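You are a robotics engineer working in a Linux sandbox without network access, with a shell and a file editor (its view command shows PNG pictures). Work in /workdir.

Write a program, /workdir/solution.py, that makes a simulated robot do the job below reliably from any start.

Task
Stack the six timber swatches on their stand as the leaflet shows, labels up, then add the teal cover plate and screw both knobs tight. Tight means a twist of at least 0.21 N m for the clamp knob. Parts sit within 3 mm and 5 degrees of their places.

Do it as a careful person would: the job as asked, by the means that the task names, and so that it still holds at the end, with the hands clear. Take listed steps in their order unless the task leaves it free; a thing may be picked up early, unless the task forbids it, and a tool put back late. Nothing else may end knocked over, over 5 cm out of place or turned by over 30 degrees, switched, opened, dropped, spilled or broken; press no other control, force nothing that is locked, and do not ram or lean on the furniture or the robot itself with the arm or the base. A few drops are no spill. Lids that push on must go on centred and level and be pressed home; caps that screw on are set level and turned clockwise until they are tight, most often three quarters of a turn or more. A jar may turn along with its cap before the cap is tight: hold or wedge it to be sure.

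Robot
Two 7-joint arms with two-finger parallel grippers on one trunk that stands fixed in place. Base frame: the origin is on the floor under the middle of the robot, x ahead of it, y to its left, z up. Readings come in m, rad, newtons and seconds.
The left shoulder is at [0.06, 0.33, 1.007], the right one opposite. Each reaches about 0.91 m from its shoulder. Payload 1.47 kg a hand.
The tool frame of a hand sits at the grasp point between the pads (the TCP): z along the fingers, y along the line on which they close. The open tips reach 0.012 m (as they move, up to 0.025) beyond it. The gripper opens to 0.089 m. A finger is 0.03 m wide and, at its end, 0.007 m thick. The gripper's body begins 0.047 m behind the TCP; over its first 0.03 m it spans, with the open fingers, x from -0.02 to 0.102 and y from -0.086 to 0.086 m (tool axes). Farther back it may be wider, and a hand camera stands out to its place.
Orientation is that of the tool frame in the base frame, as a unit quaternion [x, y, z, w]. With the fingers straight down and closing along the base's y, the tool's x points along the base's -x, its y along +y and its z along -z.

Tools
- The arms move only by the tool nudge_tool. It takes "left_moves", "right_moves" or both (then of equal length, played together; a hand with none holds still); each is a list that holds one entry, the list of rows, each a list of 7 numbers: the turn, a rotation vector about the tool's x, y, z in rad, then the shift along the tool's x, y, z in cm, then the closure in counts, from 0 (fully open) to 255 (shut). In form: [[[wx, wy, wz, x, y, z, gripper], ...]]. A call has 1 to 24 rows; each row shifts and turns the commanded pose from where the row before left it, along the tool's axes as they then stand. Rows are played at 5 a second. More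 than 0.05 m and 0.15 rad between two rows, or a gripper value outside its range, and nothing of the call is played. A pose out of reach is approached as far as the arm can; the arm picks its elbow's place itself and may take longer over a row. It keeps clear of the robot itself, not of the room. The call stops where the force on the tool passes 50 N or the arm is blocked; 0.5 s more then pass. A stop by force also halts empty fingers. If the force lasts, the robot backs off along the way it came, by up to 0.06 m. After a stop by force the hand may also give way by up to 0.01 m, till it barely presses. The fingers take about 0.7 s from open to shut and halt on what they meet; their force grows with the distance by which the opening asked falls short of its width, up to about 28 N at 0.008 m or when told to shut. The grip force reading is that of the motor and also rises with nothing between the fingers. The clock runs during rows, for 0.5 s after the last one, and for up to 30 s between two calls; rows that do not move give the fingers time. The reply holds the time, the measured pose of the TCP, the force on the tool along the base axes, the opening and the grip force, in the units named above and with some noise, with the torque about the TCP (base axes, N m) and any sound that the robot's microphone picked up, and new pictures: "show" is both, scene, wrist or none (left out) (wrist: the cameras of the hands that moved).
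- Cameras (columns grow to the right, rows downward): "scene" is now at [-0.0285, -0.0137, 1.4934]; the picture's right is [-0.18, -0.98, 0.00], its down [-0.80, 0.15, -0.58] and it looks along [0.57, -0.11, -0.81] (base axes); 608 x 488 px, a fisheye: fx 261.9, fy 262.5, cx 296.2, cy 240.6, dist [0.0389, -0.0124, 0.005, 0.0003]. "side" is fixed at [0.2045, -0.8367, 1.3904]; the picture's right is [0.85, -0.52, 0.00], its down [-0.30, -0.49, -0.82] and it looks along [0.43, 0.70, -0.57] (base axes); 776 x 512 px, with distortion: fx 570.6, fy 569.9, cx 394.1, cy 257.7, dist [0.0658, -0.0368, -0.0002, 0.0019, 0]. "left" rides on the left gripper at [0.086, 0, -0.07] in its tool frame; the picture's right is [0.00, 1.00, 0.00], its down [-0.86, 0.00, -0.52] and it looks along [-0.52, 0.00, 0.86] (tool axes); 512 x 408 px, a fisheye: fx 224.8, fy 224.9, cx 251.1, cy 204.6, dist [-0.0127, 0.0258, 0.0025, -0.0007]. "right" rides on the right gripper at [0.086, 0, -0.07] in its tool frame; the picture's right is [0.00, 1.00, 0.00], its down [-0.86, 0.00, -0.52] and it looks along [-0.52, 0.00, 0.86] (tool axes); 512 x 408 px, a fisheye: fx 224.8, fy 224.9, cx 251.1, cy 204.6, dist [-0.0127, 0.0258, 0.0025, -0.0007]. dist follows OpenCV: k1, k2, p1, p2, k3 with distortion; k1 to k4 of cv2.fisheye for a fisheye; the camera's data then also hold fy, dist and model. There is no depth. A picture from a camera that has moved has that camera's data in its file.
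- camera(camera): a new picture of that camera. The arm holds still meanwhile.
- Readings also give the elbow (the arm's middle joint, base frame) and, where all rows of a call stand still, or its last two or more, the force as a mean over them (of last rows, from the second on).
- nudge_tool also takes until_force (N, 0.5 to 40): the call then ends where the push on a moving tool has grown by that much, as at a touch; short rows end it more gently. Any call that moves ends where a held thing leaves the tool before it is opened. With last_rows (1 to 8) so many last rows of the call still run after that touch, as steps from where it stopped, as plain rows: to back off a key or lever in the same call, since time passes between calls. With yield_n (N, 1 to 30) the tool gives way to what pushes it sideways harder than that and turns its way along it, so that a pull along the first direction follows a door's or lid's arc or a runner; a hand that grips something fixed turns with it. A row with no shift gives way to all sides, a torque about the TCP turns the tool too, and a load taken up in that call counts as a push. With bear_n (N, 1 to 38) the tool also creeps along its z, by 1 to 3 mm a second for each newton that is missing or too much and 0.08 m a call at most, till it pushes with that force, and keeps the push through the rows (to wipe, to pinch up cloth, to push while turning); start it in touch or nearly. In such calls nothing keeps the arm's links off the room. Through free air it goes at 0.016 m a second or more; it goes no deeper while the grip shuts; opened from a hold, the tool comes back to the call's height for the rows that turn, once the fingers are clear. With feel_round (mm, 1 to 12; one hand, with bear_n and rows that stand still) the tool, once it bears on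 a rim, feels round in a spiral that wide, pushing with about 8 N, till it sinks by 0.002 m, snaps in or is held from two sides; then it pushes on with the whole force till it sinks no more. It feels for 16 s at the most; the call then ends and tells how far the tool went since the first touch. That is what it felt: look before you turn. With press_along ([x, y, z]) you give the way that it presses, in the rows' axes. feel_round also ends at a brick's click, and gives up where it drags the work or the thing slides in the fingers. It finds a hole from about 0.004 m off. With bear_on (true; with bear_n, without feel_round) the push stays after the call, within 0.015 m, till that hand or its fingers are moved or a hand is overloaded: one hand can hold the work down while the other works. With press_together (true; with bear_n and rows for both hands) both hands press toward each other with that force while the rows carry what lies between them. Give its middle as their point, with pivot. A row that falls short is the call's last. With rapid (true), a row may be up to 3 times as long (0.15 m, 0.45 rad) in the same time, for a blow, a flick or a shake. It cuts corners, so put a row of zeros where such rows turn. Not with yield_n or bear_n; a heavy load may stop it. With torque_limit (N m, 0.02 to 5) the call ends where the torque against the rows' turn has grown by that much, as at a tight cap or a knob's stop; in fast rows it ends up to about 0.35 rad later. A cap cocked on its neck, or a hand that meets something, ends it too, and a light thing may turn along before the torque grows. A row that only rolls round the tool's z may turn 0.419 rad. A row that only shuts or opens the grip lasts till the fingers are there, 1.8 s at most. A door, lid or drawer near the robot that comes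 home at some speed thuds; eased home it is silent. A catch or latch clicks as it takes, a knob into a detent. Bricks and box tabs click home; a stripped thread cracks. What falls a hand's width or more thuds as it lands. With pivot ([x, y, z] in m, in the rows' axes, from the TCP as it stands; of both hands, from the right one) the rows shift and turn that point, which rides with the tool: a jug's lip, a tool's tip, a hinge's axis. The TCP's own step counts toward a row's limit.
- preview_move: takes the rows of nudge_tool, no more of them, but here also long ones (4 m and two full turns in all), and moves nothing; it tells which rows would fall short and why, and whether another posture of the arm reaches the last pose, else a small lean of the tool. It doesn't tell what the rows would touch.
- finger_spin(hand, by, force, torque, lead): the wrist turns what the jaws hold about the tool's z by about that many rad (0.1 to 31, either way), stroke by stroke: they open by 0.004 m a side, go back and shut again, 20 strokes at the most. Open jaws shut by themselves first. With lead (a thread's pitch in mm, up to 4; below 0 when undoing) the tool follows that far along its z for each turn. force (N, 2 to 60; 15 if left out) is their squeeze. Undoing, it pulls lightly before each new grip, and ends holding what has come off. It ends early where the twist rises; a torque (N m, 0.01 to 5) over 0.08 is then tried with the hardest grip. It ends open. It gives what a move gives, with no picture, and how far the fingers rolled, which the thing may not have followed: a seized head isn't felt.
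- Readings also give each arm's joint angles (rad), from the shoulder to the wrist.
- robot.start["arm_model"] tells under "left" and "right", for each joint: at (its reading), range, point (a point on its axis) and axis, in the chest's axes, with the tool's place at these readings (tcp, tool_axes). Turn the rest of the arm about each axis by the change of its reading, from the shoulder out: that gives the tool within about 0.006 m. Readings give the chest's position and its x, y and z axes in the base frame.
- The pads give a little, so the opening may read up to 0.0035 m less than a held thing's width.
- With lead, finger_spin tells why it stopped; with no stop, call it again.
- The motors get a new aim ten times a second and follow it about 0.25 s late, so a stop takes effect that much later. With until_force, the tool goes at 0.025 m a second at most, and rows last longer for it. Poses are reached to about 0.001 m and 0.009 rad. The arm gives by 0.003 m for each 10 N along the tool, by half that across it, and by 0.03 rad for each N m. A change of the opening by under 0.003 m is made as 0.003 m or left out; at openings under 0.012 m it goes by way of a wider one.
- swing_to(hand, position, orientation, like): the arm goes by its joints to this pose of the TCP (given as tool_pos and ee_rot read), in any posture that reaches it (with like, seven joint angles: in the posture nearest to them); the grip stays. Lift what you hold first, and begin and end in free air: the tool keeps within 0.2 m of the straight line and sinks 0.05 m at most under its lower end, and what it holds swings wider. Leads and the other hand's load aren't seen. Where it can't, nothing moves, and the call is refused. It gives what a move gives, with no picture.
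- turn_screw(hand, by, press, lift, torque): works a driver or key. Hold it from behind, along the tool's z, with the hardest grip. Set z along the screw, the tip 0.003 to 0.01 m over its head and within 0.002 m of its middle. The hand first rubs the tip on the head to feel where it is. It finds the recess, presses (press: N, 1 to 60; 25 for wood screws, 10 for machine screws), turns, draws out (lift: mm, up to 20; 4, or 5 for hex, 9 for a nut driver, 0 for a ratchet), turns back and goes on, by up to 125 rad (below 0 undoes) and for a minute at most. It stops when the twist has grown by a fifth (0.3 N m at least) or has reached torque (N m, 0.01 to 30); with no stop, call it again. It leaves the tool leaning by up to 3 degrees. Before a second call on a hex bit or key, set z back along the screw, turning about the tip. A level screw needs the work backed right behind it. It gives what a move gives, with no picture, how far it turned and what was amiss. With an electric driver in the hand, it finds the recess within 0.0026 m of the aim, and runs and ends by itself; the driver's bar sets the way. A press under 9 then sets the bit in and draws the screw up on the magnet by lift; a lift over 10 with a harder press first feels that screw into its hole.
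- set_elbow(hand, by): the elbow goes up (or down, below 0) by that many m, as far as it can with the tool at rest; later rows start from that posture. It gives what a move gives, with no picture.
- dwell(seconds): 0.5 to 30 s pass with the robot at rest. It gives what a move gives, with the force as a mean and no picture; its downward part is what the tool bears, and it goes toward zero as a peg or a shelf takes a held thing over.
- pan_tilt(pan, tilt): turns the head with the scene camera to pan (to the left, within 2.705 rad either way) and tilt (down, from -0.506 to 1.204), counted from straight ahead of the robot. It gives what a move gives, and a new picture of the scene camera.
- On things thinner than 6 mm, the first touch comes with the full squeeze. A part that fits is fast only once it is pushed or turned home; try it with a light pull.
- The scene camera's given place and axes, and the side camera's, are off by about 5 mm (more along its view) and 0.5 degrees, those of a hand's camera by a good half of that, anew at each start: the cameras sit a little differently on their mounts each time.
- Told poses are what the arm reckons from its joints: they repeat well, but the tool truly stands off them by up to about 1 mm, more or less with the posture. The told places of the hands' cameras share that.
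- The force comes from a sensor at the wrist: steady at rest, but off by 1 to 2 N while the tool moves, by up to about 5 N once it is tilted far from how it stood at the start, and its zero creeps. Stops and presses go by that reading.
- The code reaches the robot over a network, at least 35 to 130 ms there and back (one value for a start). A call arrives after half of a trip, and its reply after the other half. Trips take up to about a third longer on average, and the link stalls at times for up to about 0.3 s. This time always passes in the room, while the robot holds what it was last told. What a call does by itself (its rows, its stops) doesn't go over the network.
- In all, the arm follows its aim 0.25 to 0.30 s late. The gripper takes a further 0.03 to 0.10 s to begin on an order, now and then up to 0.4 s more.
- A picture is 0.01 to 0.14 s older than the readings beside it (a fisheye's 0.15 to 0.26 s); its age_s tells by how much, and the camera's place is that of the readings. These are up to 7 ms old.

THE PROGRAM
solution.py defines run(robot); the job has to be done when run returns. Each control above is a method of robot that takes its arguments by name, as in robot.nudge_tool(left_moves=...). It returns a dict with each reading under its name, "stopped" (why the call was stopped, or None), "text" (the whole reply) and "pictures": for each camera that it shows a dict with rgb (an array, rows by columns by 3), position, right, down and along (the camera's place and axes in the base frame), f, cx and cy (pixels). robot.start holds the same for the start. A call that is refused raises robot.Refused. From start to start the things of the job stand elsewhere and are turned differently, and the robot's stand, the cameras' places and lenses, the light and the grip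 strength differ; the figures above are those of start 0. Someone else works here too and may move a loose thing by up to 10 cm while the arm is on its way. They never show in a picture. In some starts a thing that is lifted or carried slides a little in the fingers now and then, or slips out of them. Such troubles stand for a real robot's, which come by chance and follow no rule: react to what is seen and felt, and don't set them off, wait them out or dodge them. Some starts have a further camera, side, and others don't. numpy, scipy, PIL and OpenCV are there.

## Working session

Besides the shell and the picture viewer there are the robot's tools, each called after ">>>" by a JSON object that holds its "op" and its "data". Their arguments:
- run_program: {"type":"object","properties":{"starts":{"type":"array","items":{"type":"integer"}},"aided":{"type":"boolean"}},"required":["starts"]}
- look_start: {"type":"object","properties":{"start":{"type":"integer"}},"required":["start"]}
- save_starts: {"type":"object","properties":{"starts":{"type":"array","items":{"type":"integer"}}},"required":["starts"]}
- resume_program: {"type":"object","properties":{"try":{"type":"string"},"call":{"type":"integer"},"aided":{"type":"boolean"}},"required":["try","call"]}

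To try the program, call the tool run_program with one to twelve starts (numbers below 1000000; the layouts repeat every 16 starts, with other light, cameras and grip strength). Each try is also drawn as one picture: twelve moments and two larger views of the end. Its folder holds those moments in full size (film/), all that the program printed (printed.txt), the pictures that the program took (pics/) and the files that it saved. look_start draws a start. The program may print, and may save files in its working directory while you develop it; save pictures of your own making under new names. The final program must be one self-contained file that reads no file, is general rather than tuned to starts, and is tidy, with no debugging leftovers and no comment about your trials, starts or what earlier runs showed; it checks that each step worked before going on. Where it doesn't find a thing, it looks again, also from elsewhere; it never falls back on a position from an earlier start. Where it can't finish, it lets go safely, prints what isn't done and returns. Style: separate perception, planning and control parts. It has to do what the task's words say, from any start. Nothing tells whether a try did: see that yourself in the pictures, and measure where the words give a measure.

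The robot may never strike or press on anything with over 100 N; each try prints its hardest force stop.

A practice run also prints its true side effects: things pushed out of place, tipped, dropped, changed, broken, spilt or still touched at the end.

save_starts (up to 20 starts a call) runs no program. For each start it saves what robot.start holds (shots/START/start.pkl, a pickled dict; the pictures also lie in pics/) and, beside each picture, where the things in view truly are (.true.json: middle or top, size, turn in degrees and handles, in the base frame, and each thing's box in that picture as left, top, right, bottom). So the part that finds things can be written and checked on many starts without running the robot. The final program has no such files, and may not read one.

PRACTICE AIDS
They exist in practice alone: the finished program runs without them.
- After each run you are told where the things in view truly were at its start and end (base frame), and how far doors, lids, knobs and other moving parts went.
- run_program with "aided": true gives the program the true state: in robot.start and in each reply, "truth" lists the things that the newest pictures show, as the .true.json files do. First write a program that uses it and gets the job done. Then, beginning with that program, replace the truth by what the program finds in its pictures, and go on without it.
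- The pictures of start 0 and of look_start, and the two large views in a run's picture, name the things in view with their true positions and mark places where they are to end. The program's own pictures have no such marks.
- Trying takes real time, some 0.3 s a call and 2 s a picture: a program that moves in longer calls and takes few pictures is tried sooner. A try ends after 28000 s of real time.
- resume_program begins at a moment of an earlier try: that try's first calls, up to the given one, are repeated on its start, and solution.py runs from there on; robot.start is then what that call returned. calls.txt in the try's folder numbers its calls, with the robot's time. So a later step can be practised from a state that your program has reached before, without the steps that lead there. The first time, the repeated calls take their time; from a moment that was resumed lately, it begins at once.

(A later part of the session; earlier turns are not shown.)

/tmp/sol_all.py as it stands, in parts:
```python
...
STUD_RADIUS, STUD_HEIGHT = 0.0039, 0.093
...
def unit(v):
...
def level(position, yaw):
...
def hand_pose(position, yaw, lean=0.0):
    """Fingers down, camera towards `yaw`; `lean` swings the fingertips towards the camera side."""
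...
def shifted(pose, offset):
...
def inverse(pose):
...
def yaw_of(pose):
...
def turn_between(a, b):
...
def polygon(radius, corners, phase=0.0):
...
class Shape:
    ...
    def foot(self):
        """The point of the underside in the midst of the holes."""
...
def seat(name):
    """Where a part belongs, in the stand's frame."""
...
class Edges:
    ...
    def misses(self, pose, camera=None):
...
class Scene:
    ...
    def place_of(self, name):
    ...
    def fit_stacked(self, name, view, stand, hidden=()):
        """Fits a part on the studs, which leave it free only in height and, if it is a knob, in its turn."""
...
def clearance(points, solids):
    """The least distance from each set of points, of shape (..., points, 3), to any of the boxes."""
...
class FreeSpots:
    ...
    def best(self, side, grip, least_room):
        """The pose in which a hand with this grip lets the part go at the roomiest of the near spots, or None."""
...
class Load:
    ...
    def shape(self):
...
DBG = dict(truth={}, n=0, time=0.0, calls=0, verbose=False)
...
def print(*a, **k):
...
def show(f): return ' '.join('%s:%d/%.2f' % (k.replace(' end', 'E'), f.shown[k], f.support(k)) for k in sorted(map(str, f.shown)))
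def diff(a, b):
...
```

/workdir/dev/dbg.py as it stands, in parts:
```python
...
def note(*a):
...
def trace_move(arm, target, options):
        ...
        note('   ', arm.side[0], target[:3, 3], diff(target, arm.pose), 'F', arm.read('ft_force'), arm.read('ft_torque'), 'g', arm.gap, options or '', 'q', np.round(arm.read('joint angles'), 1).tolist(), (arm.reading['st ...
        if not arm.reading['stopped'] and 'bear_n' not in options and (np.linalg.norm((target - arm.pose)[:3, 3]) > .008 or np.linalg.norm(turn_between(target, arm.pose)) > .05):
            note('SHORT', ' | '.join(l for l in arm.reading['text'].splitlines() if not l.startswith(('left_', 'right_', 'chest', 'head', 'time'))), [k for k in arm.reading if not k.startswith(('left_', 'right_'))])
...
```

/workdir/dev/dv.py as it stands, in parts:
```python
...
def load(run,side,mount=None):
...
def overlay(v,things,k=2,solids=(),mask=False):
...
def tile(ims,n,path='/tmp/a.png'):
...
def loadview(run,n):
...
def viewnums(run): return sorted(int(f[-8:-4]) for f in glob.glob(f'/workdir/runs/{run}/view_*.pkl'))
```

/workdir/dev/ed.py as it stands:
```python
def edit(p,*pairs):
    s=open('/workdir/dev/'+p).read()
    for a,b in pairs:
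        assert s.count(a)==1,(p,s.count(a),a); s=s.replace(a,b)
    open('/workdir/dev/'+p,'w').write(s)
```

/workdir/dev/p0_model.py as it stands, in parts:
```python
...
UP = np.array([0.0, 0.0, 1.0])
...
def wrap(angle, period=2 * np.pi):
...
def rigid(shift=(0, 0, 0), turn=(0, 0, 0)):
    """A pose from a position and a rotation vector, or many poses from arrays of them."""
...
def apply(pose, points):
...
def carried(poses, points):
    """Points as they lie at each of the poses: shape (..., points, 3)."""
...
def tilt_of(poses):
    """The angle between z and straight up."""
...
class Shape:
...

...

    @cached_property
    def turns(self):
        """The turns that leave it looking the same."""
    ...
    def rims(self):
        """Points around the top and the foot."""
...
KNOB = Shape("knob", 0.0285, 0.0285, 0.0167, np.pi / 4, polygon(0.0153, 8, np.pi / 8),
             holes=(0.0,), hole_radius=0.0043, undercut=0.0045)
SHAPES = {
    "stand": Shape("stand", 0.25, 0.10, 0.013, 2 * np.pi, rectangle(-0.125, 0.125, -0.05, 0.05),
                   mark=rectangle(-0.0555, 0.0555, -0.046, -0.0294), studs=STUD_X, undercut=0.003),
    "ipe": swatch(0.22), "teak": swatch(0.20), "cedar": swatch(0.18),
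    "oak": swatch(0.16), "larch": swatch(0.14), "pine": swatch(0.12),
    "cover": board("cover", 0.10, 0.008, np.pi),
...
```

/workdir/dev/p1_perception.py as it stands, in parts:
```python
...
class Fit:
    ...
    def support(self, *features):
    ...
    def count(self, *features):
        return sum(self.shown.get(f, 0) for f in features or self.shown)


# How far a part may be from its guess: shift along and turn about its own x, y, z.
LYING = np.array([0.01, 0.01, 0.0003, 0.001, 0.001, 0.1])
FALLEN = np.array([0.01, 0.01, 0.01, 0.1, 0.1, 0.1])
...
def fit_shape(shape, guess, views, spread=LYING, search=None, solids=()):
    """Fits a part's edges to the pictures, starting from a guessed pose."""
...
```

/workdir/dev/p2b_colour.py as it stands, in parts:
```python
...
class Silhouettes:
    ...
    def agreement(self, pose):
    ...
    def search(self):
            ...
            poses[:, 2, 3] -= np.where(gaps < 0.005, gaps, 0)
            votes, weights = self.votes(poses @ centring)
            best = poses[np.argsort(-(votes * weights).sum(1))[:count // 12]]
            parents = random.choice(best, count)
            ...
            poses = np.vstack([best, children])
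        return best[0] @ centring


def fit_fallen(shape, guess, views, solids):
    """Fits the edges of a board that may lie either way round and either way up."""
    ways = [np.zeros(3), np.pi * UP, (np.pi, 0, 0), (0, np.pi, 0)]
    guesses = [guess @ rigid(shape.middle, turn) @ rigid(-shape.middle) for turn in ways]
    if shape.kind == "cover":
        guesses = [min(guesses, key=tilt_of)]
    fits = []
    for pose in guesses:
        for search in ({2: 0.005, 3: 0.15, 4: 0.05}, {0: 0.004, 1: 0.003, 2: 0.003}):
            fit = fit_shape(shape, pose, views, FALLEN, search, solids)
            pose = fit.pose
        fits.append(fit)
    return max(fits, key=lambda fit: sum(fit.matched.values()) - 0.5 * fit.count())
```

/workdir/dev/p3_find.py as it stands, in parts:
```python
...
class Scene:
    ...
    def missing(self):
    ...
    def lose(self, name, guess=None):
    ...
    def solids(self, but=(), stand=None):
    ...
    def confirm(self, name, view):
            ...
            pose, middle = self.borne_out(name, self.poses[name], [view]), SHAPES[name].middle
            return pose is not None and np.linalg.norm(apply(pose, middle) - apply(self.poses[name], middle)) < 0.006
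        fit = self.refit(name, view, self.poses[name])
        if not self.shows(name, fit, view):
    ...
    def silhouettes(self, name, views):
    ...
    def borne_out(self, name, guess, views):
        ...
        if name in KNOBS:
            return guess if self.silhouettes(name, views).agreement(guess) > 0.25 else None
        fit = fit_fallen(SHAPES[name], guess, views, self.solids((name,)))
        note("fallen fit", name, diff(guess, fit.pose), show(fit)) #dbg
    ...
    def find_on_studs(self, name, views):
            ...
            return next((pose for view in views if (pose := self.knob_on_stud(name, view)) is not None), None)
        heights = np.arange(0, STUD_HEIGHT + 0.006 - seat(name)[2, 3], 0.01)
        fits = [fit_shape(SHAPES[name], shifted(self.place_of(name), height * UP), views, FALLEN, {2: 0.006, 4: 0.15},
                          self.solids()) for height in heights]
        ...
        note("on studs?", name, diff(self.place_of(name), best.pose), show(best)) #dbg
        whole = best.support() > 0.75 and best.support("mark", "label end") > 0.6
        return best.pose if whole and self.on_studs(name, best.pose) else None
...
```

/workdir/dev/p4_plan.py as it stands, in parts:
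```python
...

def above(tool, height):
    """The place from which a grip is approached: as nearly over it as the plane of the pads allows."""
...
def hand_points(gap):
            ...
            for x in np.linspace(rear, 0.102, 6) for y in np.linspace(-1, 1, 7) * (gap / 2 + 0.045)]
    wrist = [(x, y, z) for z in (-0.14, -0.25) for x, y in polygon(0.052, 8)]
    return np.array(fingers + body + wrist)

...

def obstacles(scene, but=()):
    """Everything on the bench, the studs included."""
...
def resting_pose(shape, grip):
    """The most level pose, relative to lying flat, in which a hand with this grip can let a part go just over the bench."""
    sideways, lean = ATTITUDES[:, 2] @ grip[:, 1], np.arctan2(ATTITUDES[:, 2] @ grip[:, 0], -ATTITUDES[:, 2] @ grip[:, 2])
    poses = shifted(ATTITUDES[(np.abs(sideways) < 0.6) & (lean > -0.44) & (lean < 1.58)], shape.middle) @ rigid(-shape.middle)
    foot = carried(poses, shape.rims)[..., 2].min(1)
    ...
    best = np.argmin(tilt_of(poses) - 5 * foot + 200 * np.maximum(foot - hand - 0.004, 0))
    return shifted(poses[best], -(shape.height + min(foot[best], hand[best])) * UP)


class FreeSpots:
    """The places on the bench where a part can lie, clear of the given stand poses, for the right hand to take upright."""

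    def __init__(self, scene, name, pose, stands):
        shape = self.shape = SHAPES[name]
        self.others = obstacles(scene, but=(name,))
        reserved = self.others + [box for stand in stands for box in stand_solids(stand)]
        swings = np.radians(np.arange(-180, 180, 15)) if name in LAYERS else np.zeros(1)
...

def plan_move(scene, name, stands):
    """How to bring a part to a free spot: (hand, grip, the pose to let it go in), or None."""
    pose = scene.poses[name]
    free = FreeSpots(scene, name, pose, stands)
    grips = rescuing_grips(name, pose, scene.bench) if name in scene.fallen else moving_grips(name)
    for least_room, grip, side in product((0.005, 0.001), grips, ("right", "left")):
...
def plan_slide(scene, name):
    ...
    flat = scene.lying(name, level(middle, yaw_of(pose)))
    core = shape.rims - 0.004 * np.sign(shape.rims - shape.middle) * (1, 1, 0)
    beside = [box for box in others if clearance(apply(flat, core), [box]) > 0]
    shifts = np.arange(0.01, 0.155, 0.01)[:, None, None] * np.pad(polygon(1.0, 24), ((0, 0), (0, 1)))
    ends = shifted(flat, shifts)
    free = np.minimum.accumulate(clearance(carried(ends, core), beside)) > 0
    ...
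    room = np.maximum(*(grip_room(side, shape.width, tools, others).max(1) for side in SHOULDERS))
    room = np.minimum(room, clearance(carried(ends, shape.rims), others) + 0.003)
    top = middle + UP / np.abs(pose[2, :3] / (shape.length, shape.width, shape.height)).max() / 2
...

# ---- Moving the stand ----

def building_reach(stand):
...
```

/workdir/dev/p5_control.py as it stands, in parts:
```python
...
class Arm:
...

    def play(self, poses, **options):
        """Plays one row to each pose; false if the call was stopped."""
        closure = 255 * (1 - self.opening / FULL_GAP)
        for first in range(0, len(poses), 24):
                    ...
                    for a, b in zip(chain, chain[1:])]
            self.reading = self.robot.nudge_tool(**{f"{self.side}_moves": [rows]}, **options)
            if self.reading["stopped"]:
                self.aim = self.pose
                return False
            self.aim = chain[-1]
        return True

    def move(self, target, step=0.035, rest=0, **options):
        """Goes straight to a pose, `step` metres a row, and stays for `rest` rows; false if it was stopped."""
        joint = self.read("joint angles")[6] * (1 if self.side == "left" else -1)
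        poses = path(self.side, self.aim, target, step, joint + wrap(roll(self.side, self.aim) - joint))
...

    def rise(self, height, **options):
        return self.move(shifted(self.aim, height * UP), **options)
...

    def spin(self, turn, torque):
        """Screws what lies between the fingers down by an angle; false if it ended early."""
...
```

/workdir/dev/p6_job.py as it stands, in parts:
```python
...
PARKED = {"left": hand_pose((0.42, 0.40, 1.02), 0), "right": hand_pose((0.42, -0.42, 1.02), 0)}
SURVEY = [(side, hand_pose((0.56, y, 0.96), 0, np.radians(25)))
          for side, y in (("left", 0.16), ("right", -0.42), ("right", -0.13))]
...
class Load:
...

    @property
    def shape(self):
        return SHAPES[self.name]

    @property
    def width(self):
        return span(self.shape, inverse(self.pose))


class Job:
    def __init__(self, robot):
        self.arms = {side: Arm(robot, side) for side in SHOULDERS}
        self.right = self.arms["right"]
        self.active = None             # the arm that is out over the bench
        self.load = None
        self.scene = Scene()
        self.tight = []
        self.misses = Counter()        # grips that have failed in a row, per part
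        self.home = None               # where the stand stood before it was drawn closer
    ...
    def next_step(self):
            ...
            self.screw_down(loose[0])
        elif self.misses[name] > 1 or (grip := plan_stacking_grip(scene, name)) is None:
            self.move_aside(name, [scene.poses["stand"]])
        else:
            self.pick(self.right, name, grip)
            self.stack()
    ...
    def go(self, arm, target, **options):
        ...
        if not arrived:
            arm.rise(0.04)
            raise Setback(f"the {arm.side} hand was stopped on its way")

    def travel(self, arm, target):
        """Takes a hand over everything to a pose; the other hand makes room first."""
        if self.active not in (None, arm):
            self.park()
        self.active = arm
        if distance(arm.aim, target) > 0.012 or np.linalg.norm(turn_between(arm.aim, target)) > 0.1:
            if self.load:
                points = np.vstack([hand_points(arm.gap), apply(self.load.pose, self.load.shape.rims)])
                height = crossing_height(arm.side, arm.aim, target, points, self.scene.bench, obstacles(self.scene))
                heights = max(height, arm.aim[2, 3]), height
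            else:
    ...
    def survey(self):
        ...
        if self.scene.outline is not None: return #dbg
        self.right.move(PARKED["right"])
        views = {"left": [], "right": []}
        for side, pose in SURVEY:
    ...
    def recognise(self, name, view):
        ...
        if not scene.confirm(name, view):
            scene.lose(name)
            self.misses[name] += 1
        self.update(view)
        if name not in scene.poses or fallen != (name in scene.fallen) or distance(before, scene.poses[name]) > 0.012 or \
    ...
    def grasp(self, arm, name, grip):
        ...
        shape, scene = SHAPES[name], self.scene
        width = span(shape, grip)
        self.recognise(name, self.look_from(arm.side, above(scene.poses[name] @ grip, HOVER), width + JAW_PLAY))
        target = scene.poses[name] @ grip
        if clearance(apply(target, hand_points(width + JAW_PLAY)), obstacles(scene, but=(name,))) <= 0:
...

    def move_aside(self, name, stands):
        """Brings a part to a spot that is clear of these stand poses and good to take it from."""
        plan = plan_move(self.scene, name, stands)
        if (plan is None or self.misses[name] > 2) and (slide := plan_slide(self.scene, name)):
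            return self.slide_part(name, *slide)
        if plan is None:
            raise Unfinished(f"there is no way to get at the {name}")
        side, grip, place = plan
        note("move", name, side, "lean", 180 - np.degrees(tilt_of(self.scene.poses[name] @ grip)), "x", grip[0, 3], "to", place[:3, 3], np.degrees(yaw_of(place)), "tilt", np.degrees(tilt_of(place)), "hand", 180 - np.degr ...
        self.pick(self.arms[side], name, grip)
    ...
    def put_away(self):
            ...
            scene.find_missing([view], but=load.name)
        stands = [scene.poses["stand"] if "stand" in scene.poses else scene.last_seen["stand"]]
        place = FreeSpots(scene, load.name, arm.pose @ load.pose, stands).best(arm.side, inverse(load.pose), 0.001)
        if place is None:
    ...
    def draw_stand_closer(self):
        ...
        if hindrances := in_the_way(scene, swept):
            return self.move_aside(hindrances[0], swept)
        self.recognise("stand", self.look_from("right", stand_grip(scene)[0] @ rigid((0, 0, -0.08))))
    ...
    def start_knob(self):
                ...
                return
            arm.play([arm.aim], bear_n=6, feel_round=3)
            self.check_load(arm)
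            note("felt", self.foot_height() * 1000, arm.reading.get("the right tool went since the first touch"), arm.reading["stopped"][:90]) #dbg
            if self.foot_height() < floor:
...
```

```bash
cd /workdir/dev; python - <<'E'
from ed import edit
edit('p2b_colour.py',
('''    ways = [np.zeros(3), np.pi * UP, (np.pi, 0, 0), (0, np.pi, 0)]
    guesses = [guess @ rigid(shape.middle, turn) @ rigid(-shape.middle) for turn in ways]
    if shape.kind == "cover":
        guesses = [min(guesses, key=tilt_of)]
    fits = []
    for pose in guesses:
        for search in ({2: 0.005, 3: 0.15, 4: 0.05}, {0: 0.004, 1: 0.003, 2: 0.003}):
            fit = fit_shape(shape, pose, views, FALLEN, search, solids)
            pose = fit.pose
        fits.append(fit)
    return max(fits, key=lambda fit: sum(fit.matched.values()) - 0.5 * fit.count())
''','''    def refined(pose):
        for search in ({2: 0.005, 3: 0.15, 4: 0.05}, {0: 0.004, 1: 0.003, 2: 0.003}):
            fit = fit_shape(replace(shape, kind="blank", mark=None), pose, views, FALLEN, search, solids)
            pose = fit.pose
        return fit

    guesses = [guess, shape.turned(guess, (-wrap(np.arctan2(guess[2, 1], guess[2, 2]), np.pi / 2), 0, 0))]
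    for _ in range(2):
        guesses = [max((refined(shape.turned(pose, end * UP)) for pose in guesses for end in (0, np.pi)), key=Fit.merit).pose]
    faces = [fit_shape(shape, shape.turned(guesses[0], (side, 0, 0)), views, FALLEN, None, solids) for side in (0, np.pi)]
    return max(faces, key=lambda fit: fit.merit("mark"))
'''),
('''            votes, weights = self.votes(poses @ centring)
''','''            poses = poses[carried(poses @ centring, shape.rims)[..., 2].max(1) < self.bench + 0.15]
            votes, weights = self.votes(poses @ centring)
'''),
('''        return best[0] @ centring
''','''        pose = best[0] @ centring
        return shape.turned(pose, (np.pi, 0, 0)) if pose[2, 2] < 0 and shape.kind != "knob" else pose
'''))
edit('p1_perception.py',('''        return sum(self.shown.get(f, 0) for f in features or self.shown)
''','''        return sum(self.shown.get(f, 0) for f in features or self.shown)

    def merit(self, *features):
        return (self.support(*features) - 0.5) * self.count(*features)
'''))
edit('p0_model.py',('''    @cached_property
    def turns(self):''','''    def turned(self, pose, turn):
        """The pose after a turn about the part's middle, given in its own axes."""
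        return pose @ rigid(self.middle, turn) @ rigid(-self.middle)

    @cached_property
    def turns(self):'''))
edit('p3_find.py',('''            return pose is not None and np.linalg.norm(apply(pose, middle) - apply(self.poses[name], middle)) < 0.006
''','''            return pose is not None and pose[:3, 2] @ self.poses[name][:3, 2] > 0.9 and \\
                np.linalg.norm(apply(pose, middle) - apply(self.poses[name], middle)) < 0.006
'''),
('''            return guess if self.silhouettes(name, views).agreement(guess) > 0.25 else None
''','''            rims = apply(guess, KNOB.rims)
            rests = min(rims[:, 2].min() - self.bench, clearance(rims, self.solids((name,)))) < 0.005
            return guess if rests and self.silhouettes(name, views).agreement(guess) > 0.25 else None
'''))
E
cat t17.py | head -40
cat > t25.py <<'E'
from dv import *
import re,time
# replay every find_fallen of boards in the chaos runs
def cases():
    for run in sys.argv[1:]:
        nums=viewnums(run)
        for l in open(f'/workdir/runs/{run}/log.txt'):
            m=re.match(r'\[(\d+) \d+\] guess (\w+) \[.*\] \S+ (\d)',l)
            if m and int(m[3])>=2 and int(m[1])<480:
                n=int(m[1]); yield run,n,m[2],[k for k in nums if k<=n][-3:]
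DBG['quiet']=True
for run,n,name,ks in cases():
    vs=[loadview(run,k) for k in ks]; sc=vs[-1][1]; vs=[v for v,_ in vs]; t0=time.time()
    g=sc.silhouettes(name,vs).search(); t1=time.time()
    f=fit_fallen(SHAPES[name],g,vs,sc.solids((name,)))
    tr=[t for v in vs for t in v.d['truth'] if t['name'].startswith(name)][0]
    print(run,n,name,'guess tilt %.0f'%np.degrees(tilt_of(g)),'fit %.0f'%np.degrees(tilt_of(f.pose)),'true',tr['tilt'],(1000*(apply(f.pose,SHAPES[name].middle)-tr['centre'])).round(1),show(f),'t %.1f %.1f'%(t1-t0,time.time()-t1),flush=True)
E
(python t25.py 018_start200 018_start202 > /tmp/o1.txt &  python t25.py 018_start203 018_start201 > /tmp/o2.txt; wait); cat /tmp/o1.txt /tmp/o2.txt
```

```text
from dv import *
def drops(pat='016_*'):
    out=[]
    for f in sorted(glob.glob(f'/workdir/runs/{pat}/drop_*.pkl')):
        d=pickle.load(open(f,'rb')); run=f.split('/')[-2]; d['run']=run
        vs=[loadview(run,n) for n in d['views']]; d['vs']=[v for v,_ in vs]; d['scene']=vs[-1][1]; out.append(d)
    return out
if __name__=='__main__':
    ims=[]
    for d in drops():
        im=d['vs'][0].rgb[20:300,96:416,::-1].astype(np.uint8).copy(); cv2.putText(im,d['run'][4:]+' '+d['name']+' '+d['tag'],(3,14),0,.45,(0,0,255),1); ims.append(im)
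    print(len(ims)); tile(ims,5)
018_start200 96 ipe guess tilt 18 fit 1 true 0 [ 0.9 -2.  -0.3] hole:96/0.61 holeE:30/0.50 mark:33/1.00 side:220/0.70 t 4.8 0.5
018_start200 102 ipe guess tilt 12 fit 1 true 0 [ 0.2 -1.7 -1. ] hole:80/0.65 holeE:20/0.35 mark:33/1.00 side:207/0.64 t 4.8 0.5
018_start200 175 teak guess tilt 30 fit 4 true 4 [-0.1  0.5 -0.9] hole:96/1.00 holeE:30/1.00 mark:33/1.00 side:160/0.98 t 4.4 0.5
018_start200 283 cedar guess tilt 22 fit 4 true 5 [ 1.1 -1.6 -0.7] hole:96/1.00 holeE:30/0.99 mark:33/1.00 side:164/0.97 t 4.0 0.5
018_start202 111 ipe guess tilt 4 fit 2 true 0 [-0.3 -0.7  0.5] hole:96/0.71 holeE:30/0.50 mark:33/0.91 side:178/0.77 t 4.7 0.5
018_start202 242 teak guess tilt 5 fit 179 true 180 [0.1 0.  0.4] hole:96/1.00 holeE:28/0.96 labelE:30/0.97 side:271/0.95 t 4.5 0.6
018_start202 267 teak guess tilt 41 fit 2 true 3 [-0.2  0.   0.2] hole:96/1.00 holeE:29/1.00 mark:33/1.00 side:159/0.99 t 4.4 0.5
018_start202 273 teak guess tilt 31 fit 2 true 3 [-0.1  0.1 -0. ] hole:96/1.00 holeE:30/1.00 mark:33/1.00 side:160/0.99 t 4.6 0.5
018_start202 279 teak guess tilt 29 fit 3 true 3 [-0.   0.3  0.1] hole:96/1.00 holeE:30/1.00 mark:33/1.00 side:160/0.99 t 4.7 0.5
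018_start202 301 teak guess tilt 29 fit 2 true 3 [-0.4 -0.3  0.8] hole:96/1.00 holeE:30/1.00 mark:33/1.00 side:160/0.99 t 4.6 0.5
018_start202 446 cedar guess tilt 6 fit 2 true 2 [-0.6  0.2  0.9] hole:96/1.00 holeE:30/1.00 mark:33/0.94 side:180/0.92 t 4.2 0.5
018_start202 477 cedar guess tilt 3 fit 173 true 174 [-0.1  0.1  1.1] hole:96/1.00 holeE:20/0.65 labelE:25/1.00 side:144/1.00 t 4.1 0.5
018_start203 105 cover guess tilt 9 fit 12 true 12 [-0.1 -0.1  0.1] hole:96/1.00 holeE:30/1.00 labelE:10/0.80 side:100/1.00 t 3.0 0.4
018_start203 174 ipe guess tilt 9 fit 2 true 0 [-0.  -0.1 -0.5] hole:96/0.93 holeE:30/0.90 mark:33/1.00 side:176/0.99 t 4.7 0.5
018_start203 217 ipe guess tilt 29 fit 163 true 163 [ 0.4 -0.7  0.1] hole:96/1.00 holeE:30/1.00 labelE:30/0.93 side:174/0.98 t 4.7 0.5
018_start203 232 ipe guess tilt 20 fit 163 true 163 [ 0.4 -0.2  0.2] hole:96/1.00 holeE:30/1.00 labelE:30/0.97 side:228/1.00 t 4.6 0.5
018_start203 254 ipe guess tilt 19 fit 164 true 164 [ 0.7  0.1 -0.3] hole:96/1.00 holeE:30/1.00 labelE:30/1.00 side:173/0.99 t 4.6 0.5
018_start203 300 ipe guess tilt 25 fit 16 true 16 [0.7 0.2 0.1] hole:96/0.80 holeE:19/1.00 mark:33/0.88 side:220/0.82 t 4.8 0.6
018_start203 340 ipe guess tilt 28 fit 5 true 5 [ 0.7 -0.5  0.2] hole:96/1.00 holeE:25/1.00 mark:33/1.00 side:219/0.95 t 4.6 0.5
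018_start203 346 ipe guess tilt 25 fit 6 true 5 [ 0.4 -0.6  0.6] hole:96/0.99 holeE:30/1.00 mark:33/1.00 side:220/0.97 t 4.8 0.5
018_start203 368 ipe guess tilt 28 fit 6 true 6 [-0.1 -0.5 -0.3] hole:96/1.00 holeE:30/1.00 mark:33/0.97 side:220/1.00 t 4.9 0.5
018_start203 374 ipe guess tilt 26 fit 6 true 6 [-0.1 -0.4 -0.3] hole:96/0.94 holeE:30/1.00 mark:32/1.00 side:218/0.97 t 4.8 0.5
018_start203 400 ipe guess tilt 20 fit 6 true 6 [ 0.1 -0.5 -0. ] hole:96/1.00 holeE:30/1.00 mark:33/1.00 side:220/1.00 t 4.9 0.5
018_start203 406 ipe guess tilt 28 fit 6 true 6 [-0.  -0.4 -0.3] hole:96/0.98 holeE:30/1.00 mark:26/1.00 side:213/0.99 t 4.7 0.5
018_start203 431 ipe guess tilt 28 fit 6 true 6 [-0.   0.2 -0.2] hole:96/1.00 holeE:30/1.00 mark:33/1.00 side:220/1.00 t 4.8 0.5
018_start203 453 ipe guess tilt 28 fit 6 true 6 [-0.  -0.2 -0.4] hole:96/1.00 holeE:30/1.00 mark:33/1.00 side:220/0.99 t 4.7 0.5
018_start203 475 ipe guess tilt 28 fit 6 true 6 [-0.2 -0.4 -0.2] hole:96/1.00 holeE:30/1.00 mark:33/1.00 side:220/0.99 t 4.0 0.4
```

```bash
cd /workdir/dev; W=175 ./L 018_start200 80 125;  W=175 ./L 018_start202 98 120; cat > t26.py <<'E'
from dv import *
ims=[]
for run,lo,hi in (('018_start200',88,110),('018_start202',104,116)):
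    for n in viewnums(run):
        if lo<=n<=hi:
            v,sc=loadview(run,n)
            if 'ipe' in sc.stacked: sc.stacked.remove('ipe')
            f=sc.fit_stacked('ipe',v,sc.poses['stand'])
            print(run,n,diff(sc.place_of('ipe'),f.pose),show(f),'%.2f'%f.support("side", "label end", "hole end", "mark"))
            ims.append(overlay(v,{'ipe':f.pose},1))
tile(ims[:9],3)
E
python t26.py
```

```text
[84 169] CHAOS ipe [ 0.6933 -0.1205  0.8012] studs
[87 172] SLIPPED ipe 0.0 [ 0.6936 -0.121   0.821 ] -82.8676
[88 173] >> Setback: the ipe slipped out of the fingers.
[96 192] on studs? ipe d(0.9 0.7 0.5|-7 19 -6) hole:96/0.61 holeE:30/0.50 mark:33/1.00 side:220/0.71
[96 192] guess ipe [ 0.7063 -0.1723  0.8582] 84.8275 3
[96 192] fallen fit ipe d(1.1 1.6 -16.5|3048 4 -73) hole:32/0.54 side:285/0.23
[102 212] on studs? ipe d(0.5 0.1 -0.4|-24 1 -1) hole:80/0.66 holeE:20/0.40 mark:33/1.00 side:208/0.66
[102 212] guess ipe [ 0.6968 -0.1367  0.8592] 84.6246 3
[102 212] fallen fit ipe d(1.5 2.7 -6.0|3107 0 78) side:321/0.15
[109 233] on studs? ipe d(-1.3 0.1 0.2|-35 -1 -1) hole:96/0.88 holeE:30/0.97 mark:33/1.00 side:132/0.71
[109 233] move teak left lean 0.0 x 0.0 to [0.595 0.125 0.751] -66.6408 tilt 0.0 hand 0.0
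[99 196] CHAOS ipe [ 0.6927 -0.1249  0.7855] studs
[102 200] SLIPPED ipe 0.0 [ 0.6927 -0.124   0.8056] -84.8942
[103 201] >> Setback: the ipe slipped out of the fingers.
[111 218] on studs? ipe d(0.6 -0.8 0.6|44 17 -2) hole:96/0.62 holeE:30/0.53 mark:33/0.88 side:180/0.78
[111 218] guess ipe [ 0.7044 -0.0425  0.8614] 80.6411 3
[111 218] fallen fit ipe d(-1.7 0.8 -4.8|-3088 -16 -94) hole:16/0.30 labelE:30/0.87 side:241/0.29
[117 236] on studs? ipe d(0.4 -0.9 -0.7|6 -7 3) hole:96/0.76 holeE:10/0.80 mark:29/1.00 side:176/0.88
[117 236] move teak left lean 0.0 x 0.0 to [0.57   0.075  0.7519] 94.6254 tilt 0.0 hand 0.0
018_start200 92 d(0.5 0.6 0.0|-0 1 -0) hole:32/0.77 holeE:10/0.61 mark:11/1.00 side:44/0.93 0.89
018_start200 94 d(0.3 0.7 -0.7|0 0 -2) hole:32/0.53 holeE:10/0.80 mark:11/1.00 side:88/0.72 0.75
018_start200 96 d(-0.0 0.1 1.0|0 2 -1) hole:32/0.50 holeE:10/0.10 mark:11/1.00 side:88/0.56 0.56
018_start200 98 d(0.4 0.4 1.1|0 1 -1) hole:32/0.50 holeE:10/0.10 mark:11/1.00 side:44/0.72 0.67
018_start200 100 d(1.0 0.1 -3.3|0 -1 2) hole:16/0.61 mark:11/1.00 side:76/0.88 0.90
018_start200 102 d(0.4 -0.1 0.5|-0 -1 2) hole:32/0.62 holeE:10/0.60 mark:11/1.00 side:88/0.69 0.71
018_start200 104 d(-1.2 0.4 0.2|-0 1 -6) hole:32/0.84 holeE:10/0.90 mark:11/1.00 side:44/0.73 0.80
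018_start200 106 d(-0.8 -0.3 1.0|-0 -2 -3) hole:32/0.88 holeE:10/1.00 mark:11/1.00 side:44/0.76 0.84
018_start200 109 d(0.5 0.7 -2.5|-1 -2 3) hole:32/0.94 holeE:10/1.00 mark:11/1.00 side:76/0.82 0.86
018_start202 107 d(0.4 -0.2 0.5|-0 2 4) hole:32/0.81 holeE:10/0.70 mark:11/1.00 side:44/0.96 0.93
018_start202 109 d(-0.2 -0.8 -0.5|-0 -0 1) hole:32/0.67 holeE:10/0.78 mark:11/0.64 side:88/0.79 0.78
018_start202 111 d(0.2 -0.9 1.4|0 1 2) hole:32/0.59 holeE:10/0.00 mark:11/1.00 side:88/0.51 0.51
018_start202 113 d(-0.1 0.1 1.1|-0 1 3) hole:32/0.84 holeE:10/1.00 mark:11/1.00 side:44/0.84 0.89
018_start202 115 d(0.8 -1.0 -1.5|0 -2 2) hole:32/0.70 mark:11/0.91 side:88/0.97 0.96
```

View /tmp/a.png

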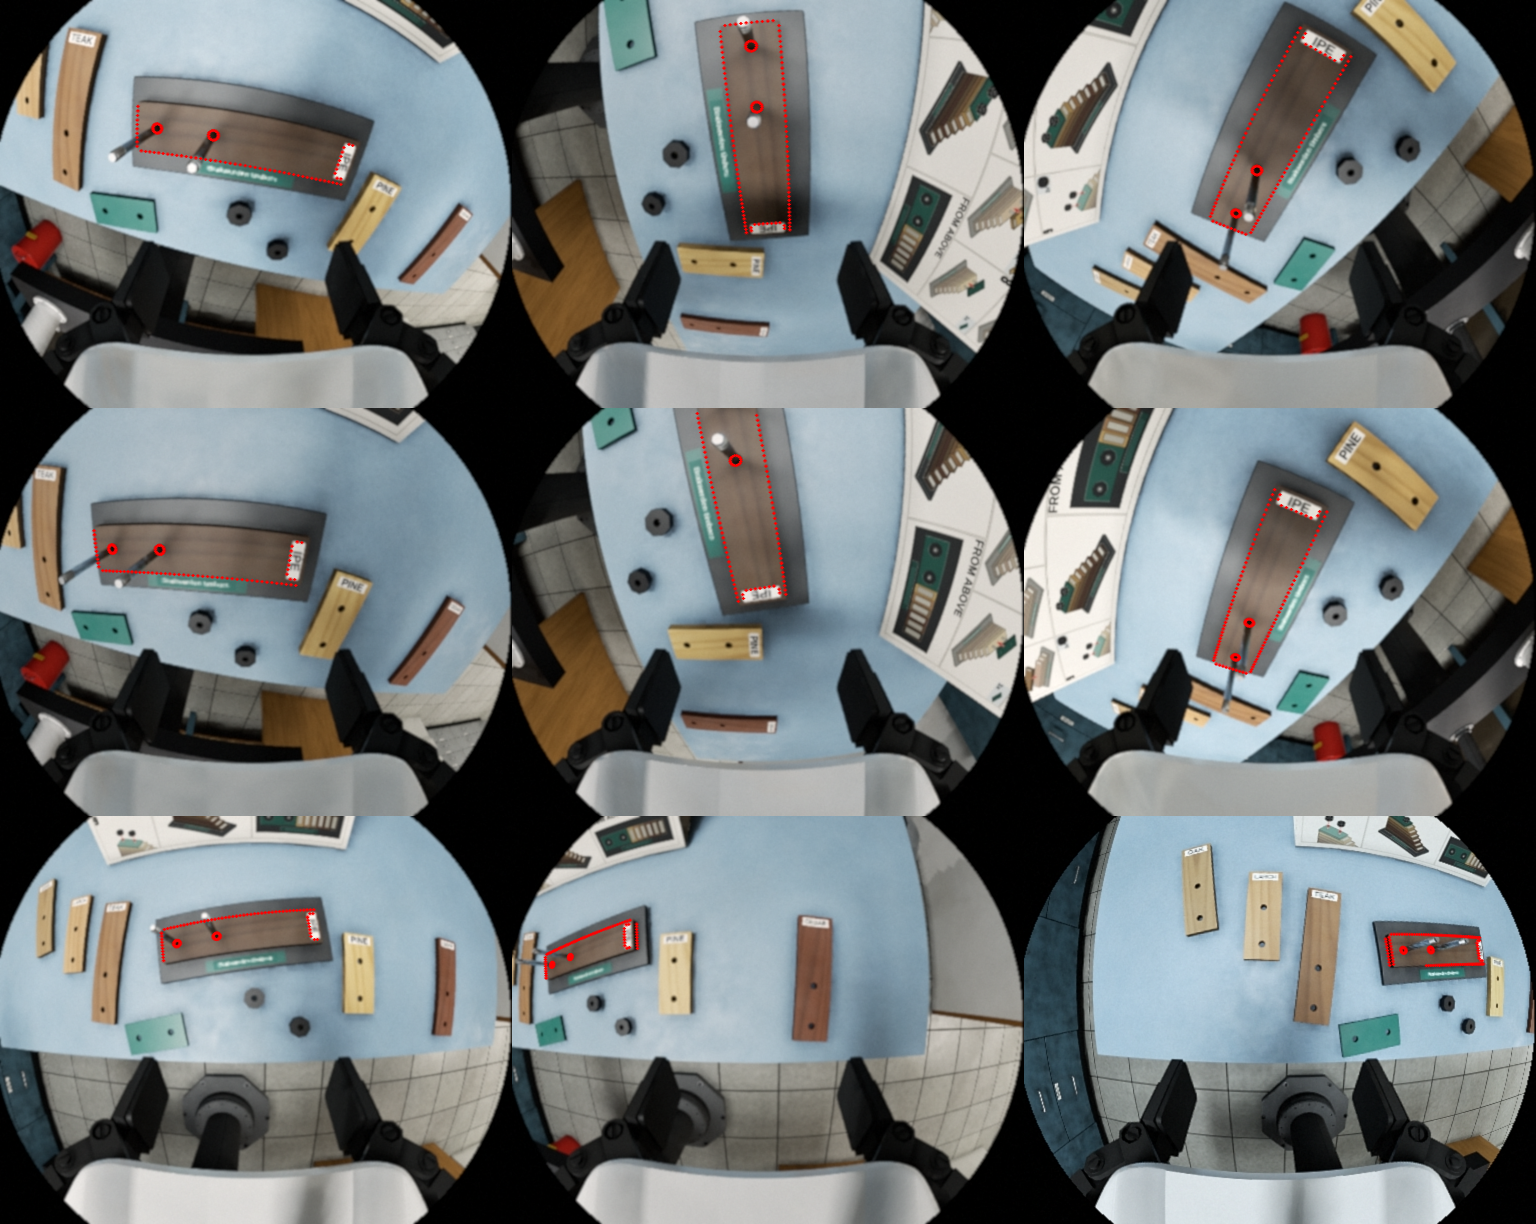

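```bash
cd /workdir/dev; python - <<'E'
from dv import *
ims=[]
for run,ns in (('018_start200',viewnums('018_start200')[-3:]),('018_start201',viewnums('018_start201')[-1:])):
    for n in ns:
        v,sc=loadview(run,n); ims.append(v.rgb[...,::-1].astype(np.uint8))
tile(ims,2)
E
```

```text
(no output)
```

View /tmp/a.png

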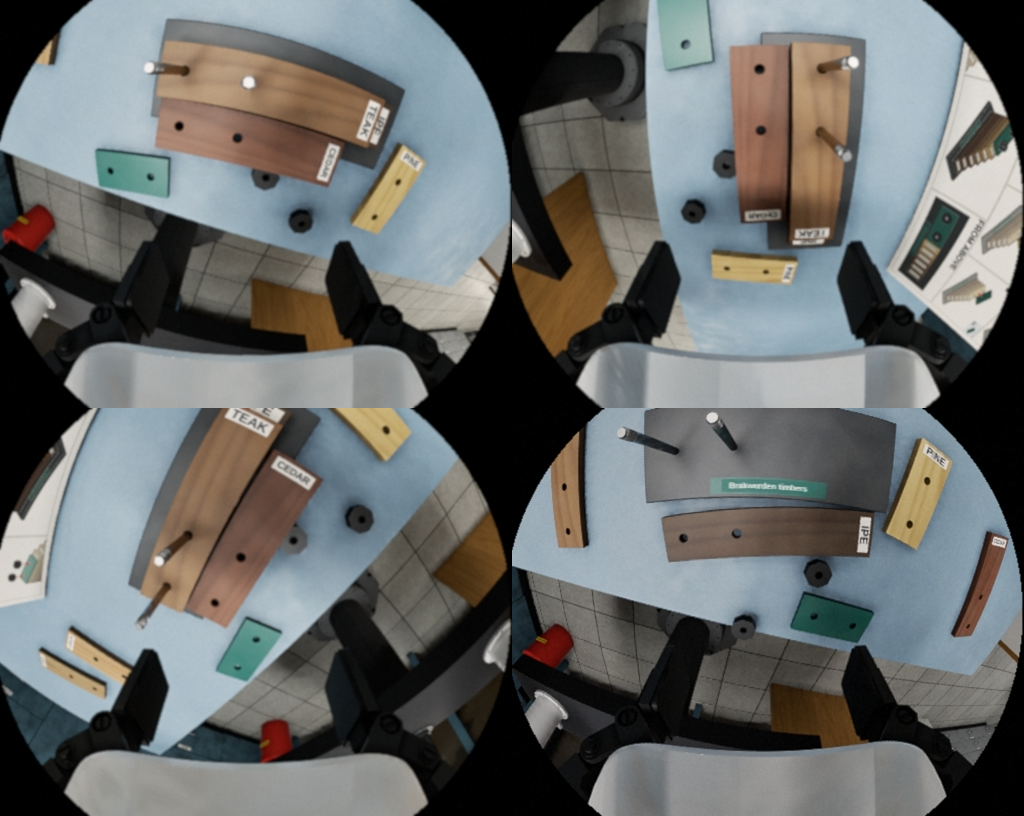

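```bash
cd /workdir/dev; python - <<'E'
from ed import edit
edit('p3_find.py',
('''        heights = np.arange(0, STUD_HEIGHT + 0.006 - seat(name)[2, 3], 0.01)
''','''        if any(self.shows_seated(name, view, self.poses["stand"], play=0.0025) for view in views):
            return self.place_of(name)
        heights = np.arange(0, STUD_HEIGHT + 0.006 - seat(name)[2, 3], 0.01)
'''),
('''best.support() > 0.75 and best.support("mark", "label end") > 0.6''','''best.support() > 0.65 and best.support("mark", "label end") > 0.7'''))
edit('p4_plan.py',
('''def above(tool, height):''','''def plain_posture(side, tool):
    """About the joint angles with which an arm is at a pose with its elbow straight up."""
    sign = 1 if side == "right" else -1
    return np.array([sign * heading(side, tool), 0.0, 0.0, 1.9, 0.0, 1.3, -sign * roll(side, tool)])


def above(tool, height):'''),
('''    wrist = [(x, y, z) for z in (-0.14, -0.25) for x, y in polygon(0.052, 8)]
''','''    wrist = [(x, y, z) for z, radius in ((-0.14, 0.052), (-HAND_LENGTH, WRIST_OFFSET + 0.052)) for x, y in polygon(radius, 12)]
'''),
('''def obstacles(scene, but=()):''','''def surroundings(scene, name, margin):
    """An upright box round a part in any pose, that much wider than it."""
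    pose = scene.poses[name]
    frame = level(pose[:3, 3], yaw_of(pose))
    rims = apply(inverse(frame) @ pose, SHAPES[name].rims)
    return frame, rims.min(0) - (margin, margin, 0.15), rims.max(0) + (margin, margin, 0.15)


def obstacles(scene, but=()):'''),
('''    """The most level pose, relative to lying flat, in which a hand with this grip can let a part go just over the bench."""
''','''    """The most level pose in which a hand with this grip can let a part go, relative to where it then comes to lie."""
'''),
('''(lean < 1.58)], shape.middle)''','''(lean < 1.5)], shape.middle)'''),
('''    return shifted(poses[best], -(shape.height + min(foot[best], hand[best])) * UP)
''','''    pivot = min(shape.rims, key=lambda point: apply(poses[best], point)[2])
    return shifted(poses[best], (*(pivot - apply(poses[best], pivot))[:2], -shape.height - min(foot[best], hand[best])))
'''),
('''    """The places on the bench where a part can lie, clear of the given stand poses, for the right hand to take upright."""

    def __init__(self, scene, name, pose, stands):''','''    """The places on the bench where a part can lie, outside the given boxes, for the right hand to take upright."""

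    def __init__(self, scene, name, pose, keep_clear):'''),
('''self.others + [box for stand in stands for box in stand_solids(stand)]''','''self.others + keep_clear'''),
('''def plan_move(scene, name, stands):''','''def plan_move(scene, name, keep_clear):'''),
('''    free = FreeSpots(scene, name, pose, stands)
''','''    may_cover = [surroundings(scene, name, 0.015)] if name in scene.fallen and scene.missing() else []
    free = FreeSpots(scene, name, pose, keep_clear + may_cover)
'''),
('''    core = shape.rims - 0.004 * np.sign(shape.rims - shape.middle) * (1, 1, 0)
    beside = [box for box in others if clearance(apply(flat, core), [box]) > 0]
''','''    core = shape.rims - 0.004 * np.sign(shape.rims - shape.middle) * (1, 1, 0)
    core = np.vstack([core, apply(inverse(flat) @ pose, core)])
    beside = [box for box in others if clearance(apply(flat, core), [box]) > 0]
'''),
('''clearance(carried(ends, shape.rims), others) + 0.003)''','''clearance(carried(ends, shape.rims), beside) + 0.003)'''),
('''# ---- Moving the stand ----
''','''def plan_clearing(scene, name, keep_clear):
    """The nearest loose part that can be moved well away from one that it hems in, and its move; or None."""
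    gaps = {other: clearance(apply(pose, SHAPES[other].rims), [surroundings(scene, name, 0.0)])
            for other, pose in scene.poses.items() if other not in (name, "stand")}
    for other in sorted(gaps, key=gaps.get):
        covered = name in scene.fallen and gaps[other] == 0
        if gaps[other] < 0.07 and not covered:
            if move := plan_move(scene, other, [*keep_clear, surroundings(scene, name, 0.075)]):
                return other, move
    return None


# ---- Moving the stand ----
'''))
edit('p5_control.py',
('''    def play(self, poses, **options):
        """Plays one row to each pose; false if the call was stopped."""
''','''    @property
    def twisted(self):
        """Whether the arm has drifted so far from its plain posture that a joint may get to its end."""
        return np.abs(self.read("joint angles") - plain_posture(self.side, self.pose))[[0, 2, 4]].max() > 1.1

    def follow(self, reading, aim):
        """Takes in a reply; false if the tool was stopped or fell short, and so stays where it is."""
        self.reading = reading
        there = not reading["stopped"] and "out of reach" not in reading["text"] and \\
            np.linalg.norm((aim - self.pose)[:3, 3]) < 0.01 and np.linalg.norm(turn_between(aim, self.pose)) < 0.06
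        self.aim = aim if there else self.pose
        return there

    def play(self, poses, **options):
        """Plays one row to each pose; false if the tool does not get to the last."""
'''),
('''            self.reading = self.robot.nudge_tool(**{f"{self.side}_moves": [rows]}, **options)
            if self.reading["stopped"]:
                self.aim = self.pose
                return False
            self.aim = chain[-1]
''','''            if not self.follow(self.robot.nudge_tool(**{f"{self.side}_moves": [rows]}, **options), chain[-1]):
                return False
'''),
('''false if it was stopped."""
        joint''','''false if it does not get there."""
        joint'''),
('''    def rise(self, height''','''    def swing(self, target):
        """Goes to a pose high over the bench by the joints, into the plain posture."""
        place = dict(position=target[:3, 3].tolist(), orientation=Rotation.from_matrix(target[:3, :3]).as_quat().tolist())
        try:
            self.follow(self.robot.swing_to(hand=self.side, like=plain_posture(self.side, target).tolist(), **place), target)
            trace_move(self, target, {"swing": 1}) #dbg
        except self.robot.Refused:
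            note("SWING REFUSED") #dbg
            self.move(target)

    def rise(self, height'''),
('''    def spin(self''','''    def feel_round(self):
        """Bears down with the held part and circles it until it sinks onto a stud."""
        self.play([self.aim], bear_n=6, feel_round=3)
        self.aim = self.pose

    def spin(self'''))
edit('p6_job.py',
('''SURVEY = [''','''OVERHEAD = {"left": hand_pose((0.56, 0.25, 1.02), 0), "right": hand_pose((0.56, -0.30, 1.02), 0)}
SURVEY = ['''),
('''            self.move_aside(name, [scene.poses["stand"]])
        else:
            self.pick(''','''            self.move_aside(name, stand_solids(scene.poses["stand"]))
        else:
            self.pick('''),
('''            arm.rise(0.04)
            raise Setback(f"the {arm.side} hand was stopped on its way")
''','''            arm.rise(0.04)
            self.untwist(arm)
            raise Setback(f"the {arm.side} hand was stopped on its way")

    def untwist(self, arm):
        """Where an arm has become twisted, takes its hand up and back and swings it into the plain posture."""
        if arm.twisted:
            note("UNTWIST", arm.side, arm.read("joint angles")) #dbg
            arm.rise(0.06)
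            back = 0.06 * unit((SHOULDERS[arm.side] - arm.aim[:3, 3]) * (1, 1, 0))
            arm.move(shifted(arm.aim, back + (OVERHEAD[arm.side] - arm.aim)[2, 3] * UP))
            arm.swing(OVERHEAD[arm.side])
'''),
('''        self.active = arm
        if distance''','''        self.active = arm
        if not self.load:
            self.untwist(arm)
        if distance'''),
('''        self.right.move(PARKED["right"])
''','''        for side, arm in self.arms.items():
            arm.swing(PARKED[side])
'''),
('''            scene.lose(name)
            self.misses[name] += 1
        self.update(view)''','''            scene.lose(name)
        self.update(view)'''),
('''        width = span(shape, grip)
        self.recognise''','''        width = span(shape, grip)
        self.misses[name] += 1
        self.recognise'''),
('''        scene.lose(name)
        self.misses[name] += 1
        raise Setback(f"the fingers''','''        scene.lose(name)
        raise Setback(f"the fingers'''),
('''        self.misses = Counter()        # grips that have failed in a row, per part''','''        self.misses = Counter()        # tries at a grip since the last one that worked, per part'''),
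('''    def move_aside(self, name, stands):
        """Brings a part to a spot that is clear of these stand poses and good to take it from."""
        plan = plan_move(self.scene, name, stands)
        if (plan is None or self.misses[name] > 2) and (slide := plan_slide(self.scene, name)):
            return self.slide_part(name, *slide)
        if plan is None:
            raise Unfinished(f"there is no way to get at the {name}")
        side, grip, place = plan
''','''    def move_aside(self, name, keep_clear):
        """Brings a part to a spot outside these boxes that is good to take it from, or first makes room for that."""
        move = plan_move(self.scene, name, keep_clear)
        if (move is None or self.misses[name] > 3) and (slide := plan_slide(self.scene, name)):
            self.slide_part(name, *slide)
        elif move:
            self.move_part(name, *move)
        elif clearing := plan_clearing(self.scene, name, keep_clear):
            self.move_part(clearing[0], *clearing[1])
        else:
            raise Unfinished(f"there is no way to get at the {name}")

    def move_part(self, name, side, grip, place):
'''),
('''            self.move_aside(name, [scene.poses["stand"]])

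    def put_away''','''            self.move_aside(name, stand_solids(scene.poses["stand"]))

    def put_away'''),
('''        stands = [scene.poses["stand"] if "stand" in scene.poses else scene.last_seen["stand"]]
        place = FreeSpots(scene, load.name, arm.pose @ load.pose, stands)''','''        stand = stand_solids(scene.poses["stand"] if "stand" in scene.poses else scene.last_seen["stand"])
        place = FreeSpots(scene, load.name, arm.pose @ load.pose, stand)'''),
('''self.move_aside(hindrances[0], swept)''','''self.move_aside(hindrances[0], [box for pose in swept for box in stand_solids(pose)])'''),
('''            arm.play([arm.aim], bear_n=6, feel_round=3)
''','''            arm.feel_round()
'''),
('''arm.reading["stopped"][:90]) #dbg''','''(arm.reading["stopped"] or "")[:90]) #dbg'''),
('''self.misses[name] > 1 or (grip''','''self.misses[name] > 2 or (grip'''))
edit('dbg.py',('''        if not arm.reading['stopped'] and 'bear_n' not in options and (''','''        if not arm.reading['stopped'] and 'bear_n' not in options and ('out of reach' in arm.reading['text'] or '''))
E
cat t7.py; sed -i 's/SLIPPED|CHAOS|/SLIPPED|CHAOS|SHORT|UNTWIST|SWING|/' L
```

```text
from dv import *
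import time
def draw(sc,swept=()):
    im=np.full((600,1200,3),255,np.uint8)
    P=lambda p: np.round(np.stack([(0.5-p[:,1])*1000,(1.0-p[:,0])*1000],1)).astype(np.int32)
    cv2.polylines(im,[P(sc.outline)],True,(200,150,0),1)
    for T in swept: cv2.polylines(im,[P(apply(T,np.c_[SHAPES['stand'].outline,np.zeros(4)]))],True,(200,200,200),1)
    for n,T in sc.poses.items():
        o=SHAPES[n].outline; cv2.polylines(im,[P(apply(T,np.c_[o,np.zeros(len(o))]))],True,(0,0,0),2); cv2.putText(im,n[:5],tuple(P(T[None,:3,3])[0]),0,.5,(0,0,255))
    return im
ims=[]
for s in range(16):
    sc=Scene(); sc.poses=truth(s); sc.outline=rectangle(.515,.96,-.7,.475); t0=time.time(); out=[]
    shift,swept=plan_drag(sc); home=sc.poses['stand']
    for n in in_the_way(sc,swept):
        p=plan_move(sc,n,swept)
        if p is None: out.append(n+' NONE'); continue
        out.append('%s>%s%.0f'%(n[:3],p[0][0],180-np.degrees(tilt_of(p[1])))); sc.poses[n]=p[2]
    sc.poses['stand']=dragged(sc.poses['stand'],unit(shift),np.linalg.norm(shift),.6)[-1]
    ims.append(cv2.resize(draw(sc,swept),None,fx=.4,fy=.4,interpolation=cv2.INTER_AREA)); out.append('|')
    for n in LAYERS+KNOBS:
        if plan_stacking_grip(sc,n) is None:
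            p=plan_move(sc,n,[sc.poses['stand']])
            if p is None: out.append(n+' NONE')
            else:
                out.append('%s>%s%.0f,%.0f(%.2f %.2f %.0f)'%(n[:3],p[0][0],180-np.degrees(tilt_of(p[1])),1000*apply(p[1],(0,0,.023))[0],*p[2][:2,3],np.degrees(yaw_of(p[2])))); sc.poses[n]=p[2]
                assert plan_stacking_grip(sc,n) is not None
        del sc.poses[n]; sc.stacked.append(n)
    goal=plan_return(sc.poses['stand'],home)
    print(s,'%.1fs'%(time.time()-t0),shift[:2].round(3),' '.join(out),'ret %.0f'%(1000*distance(goal,home)))
tile(ims,4)
```

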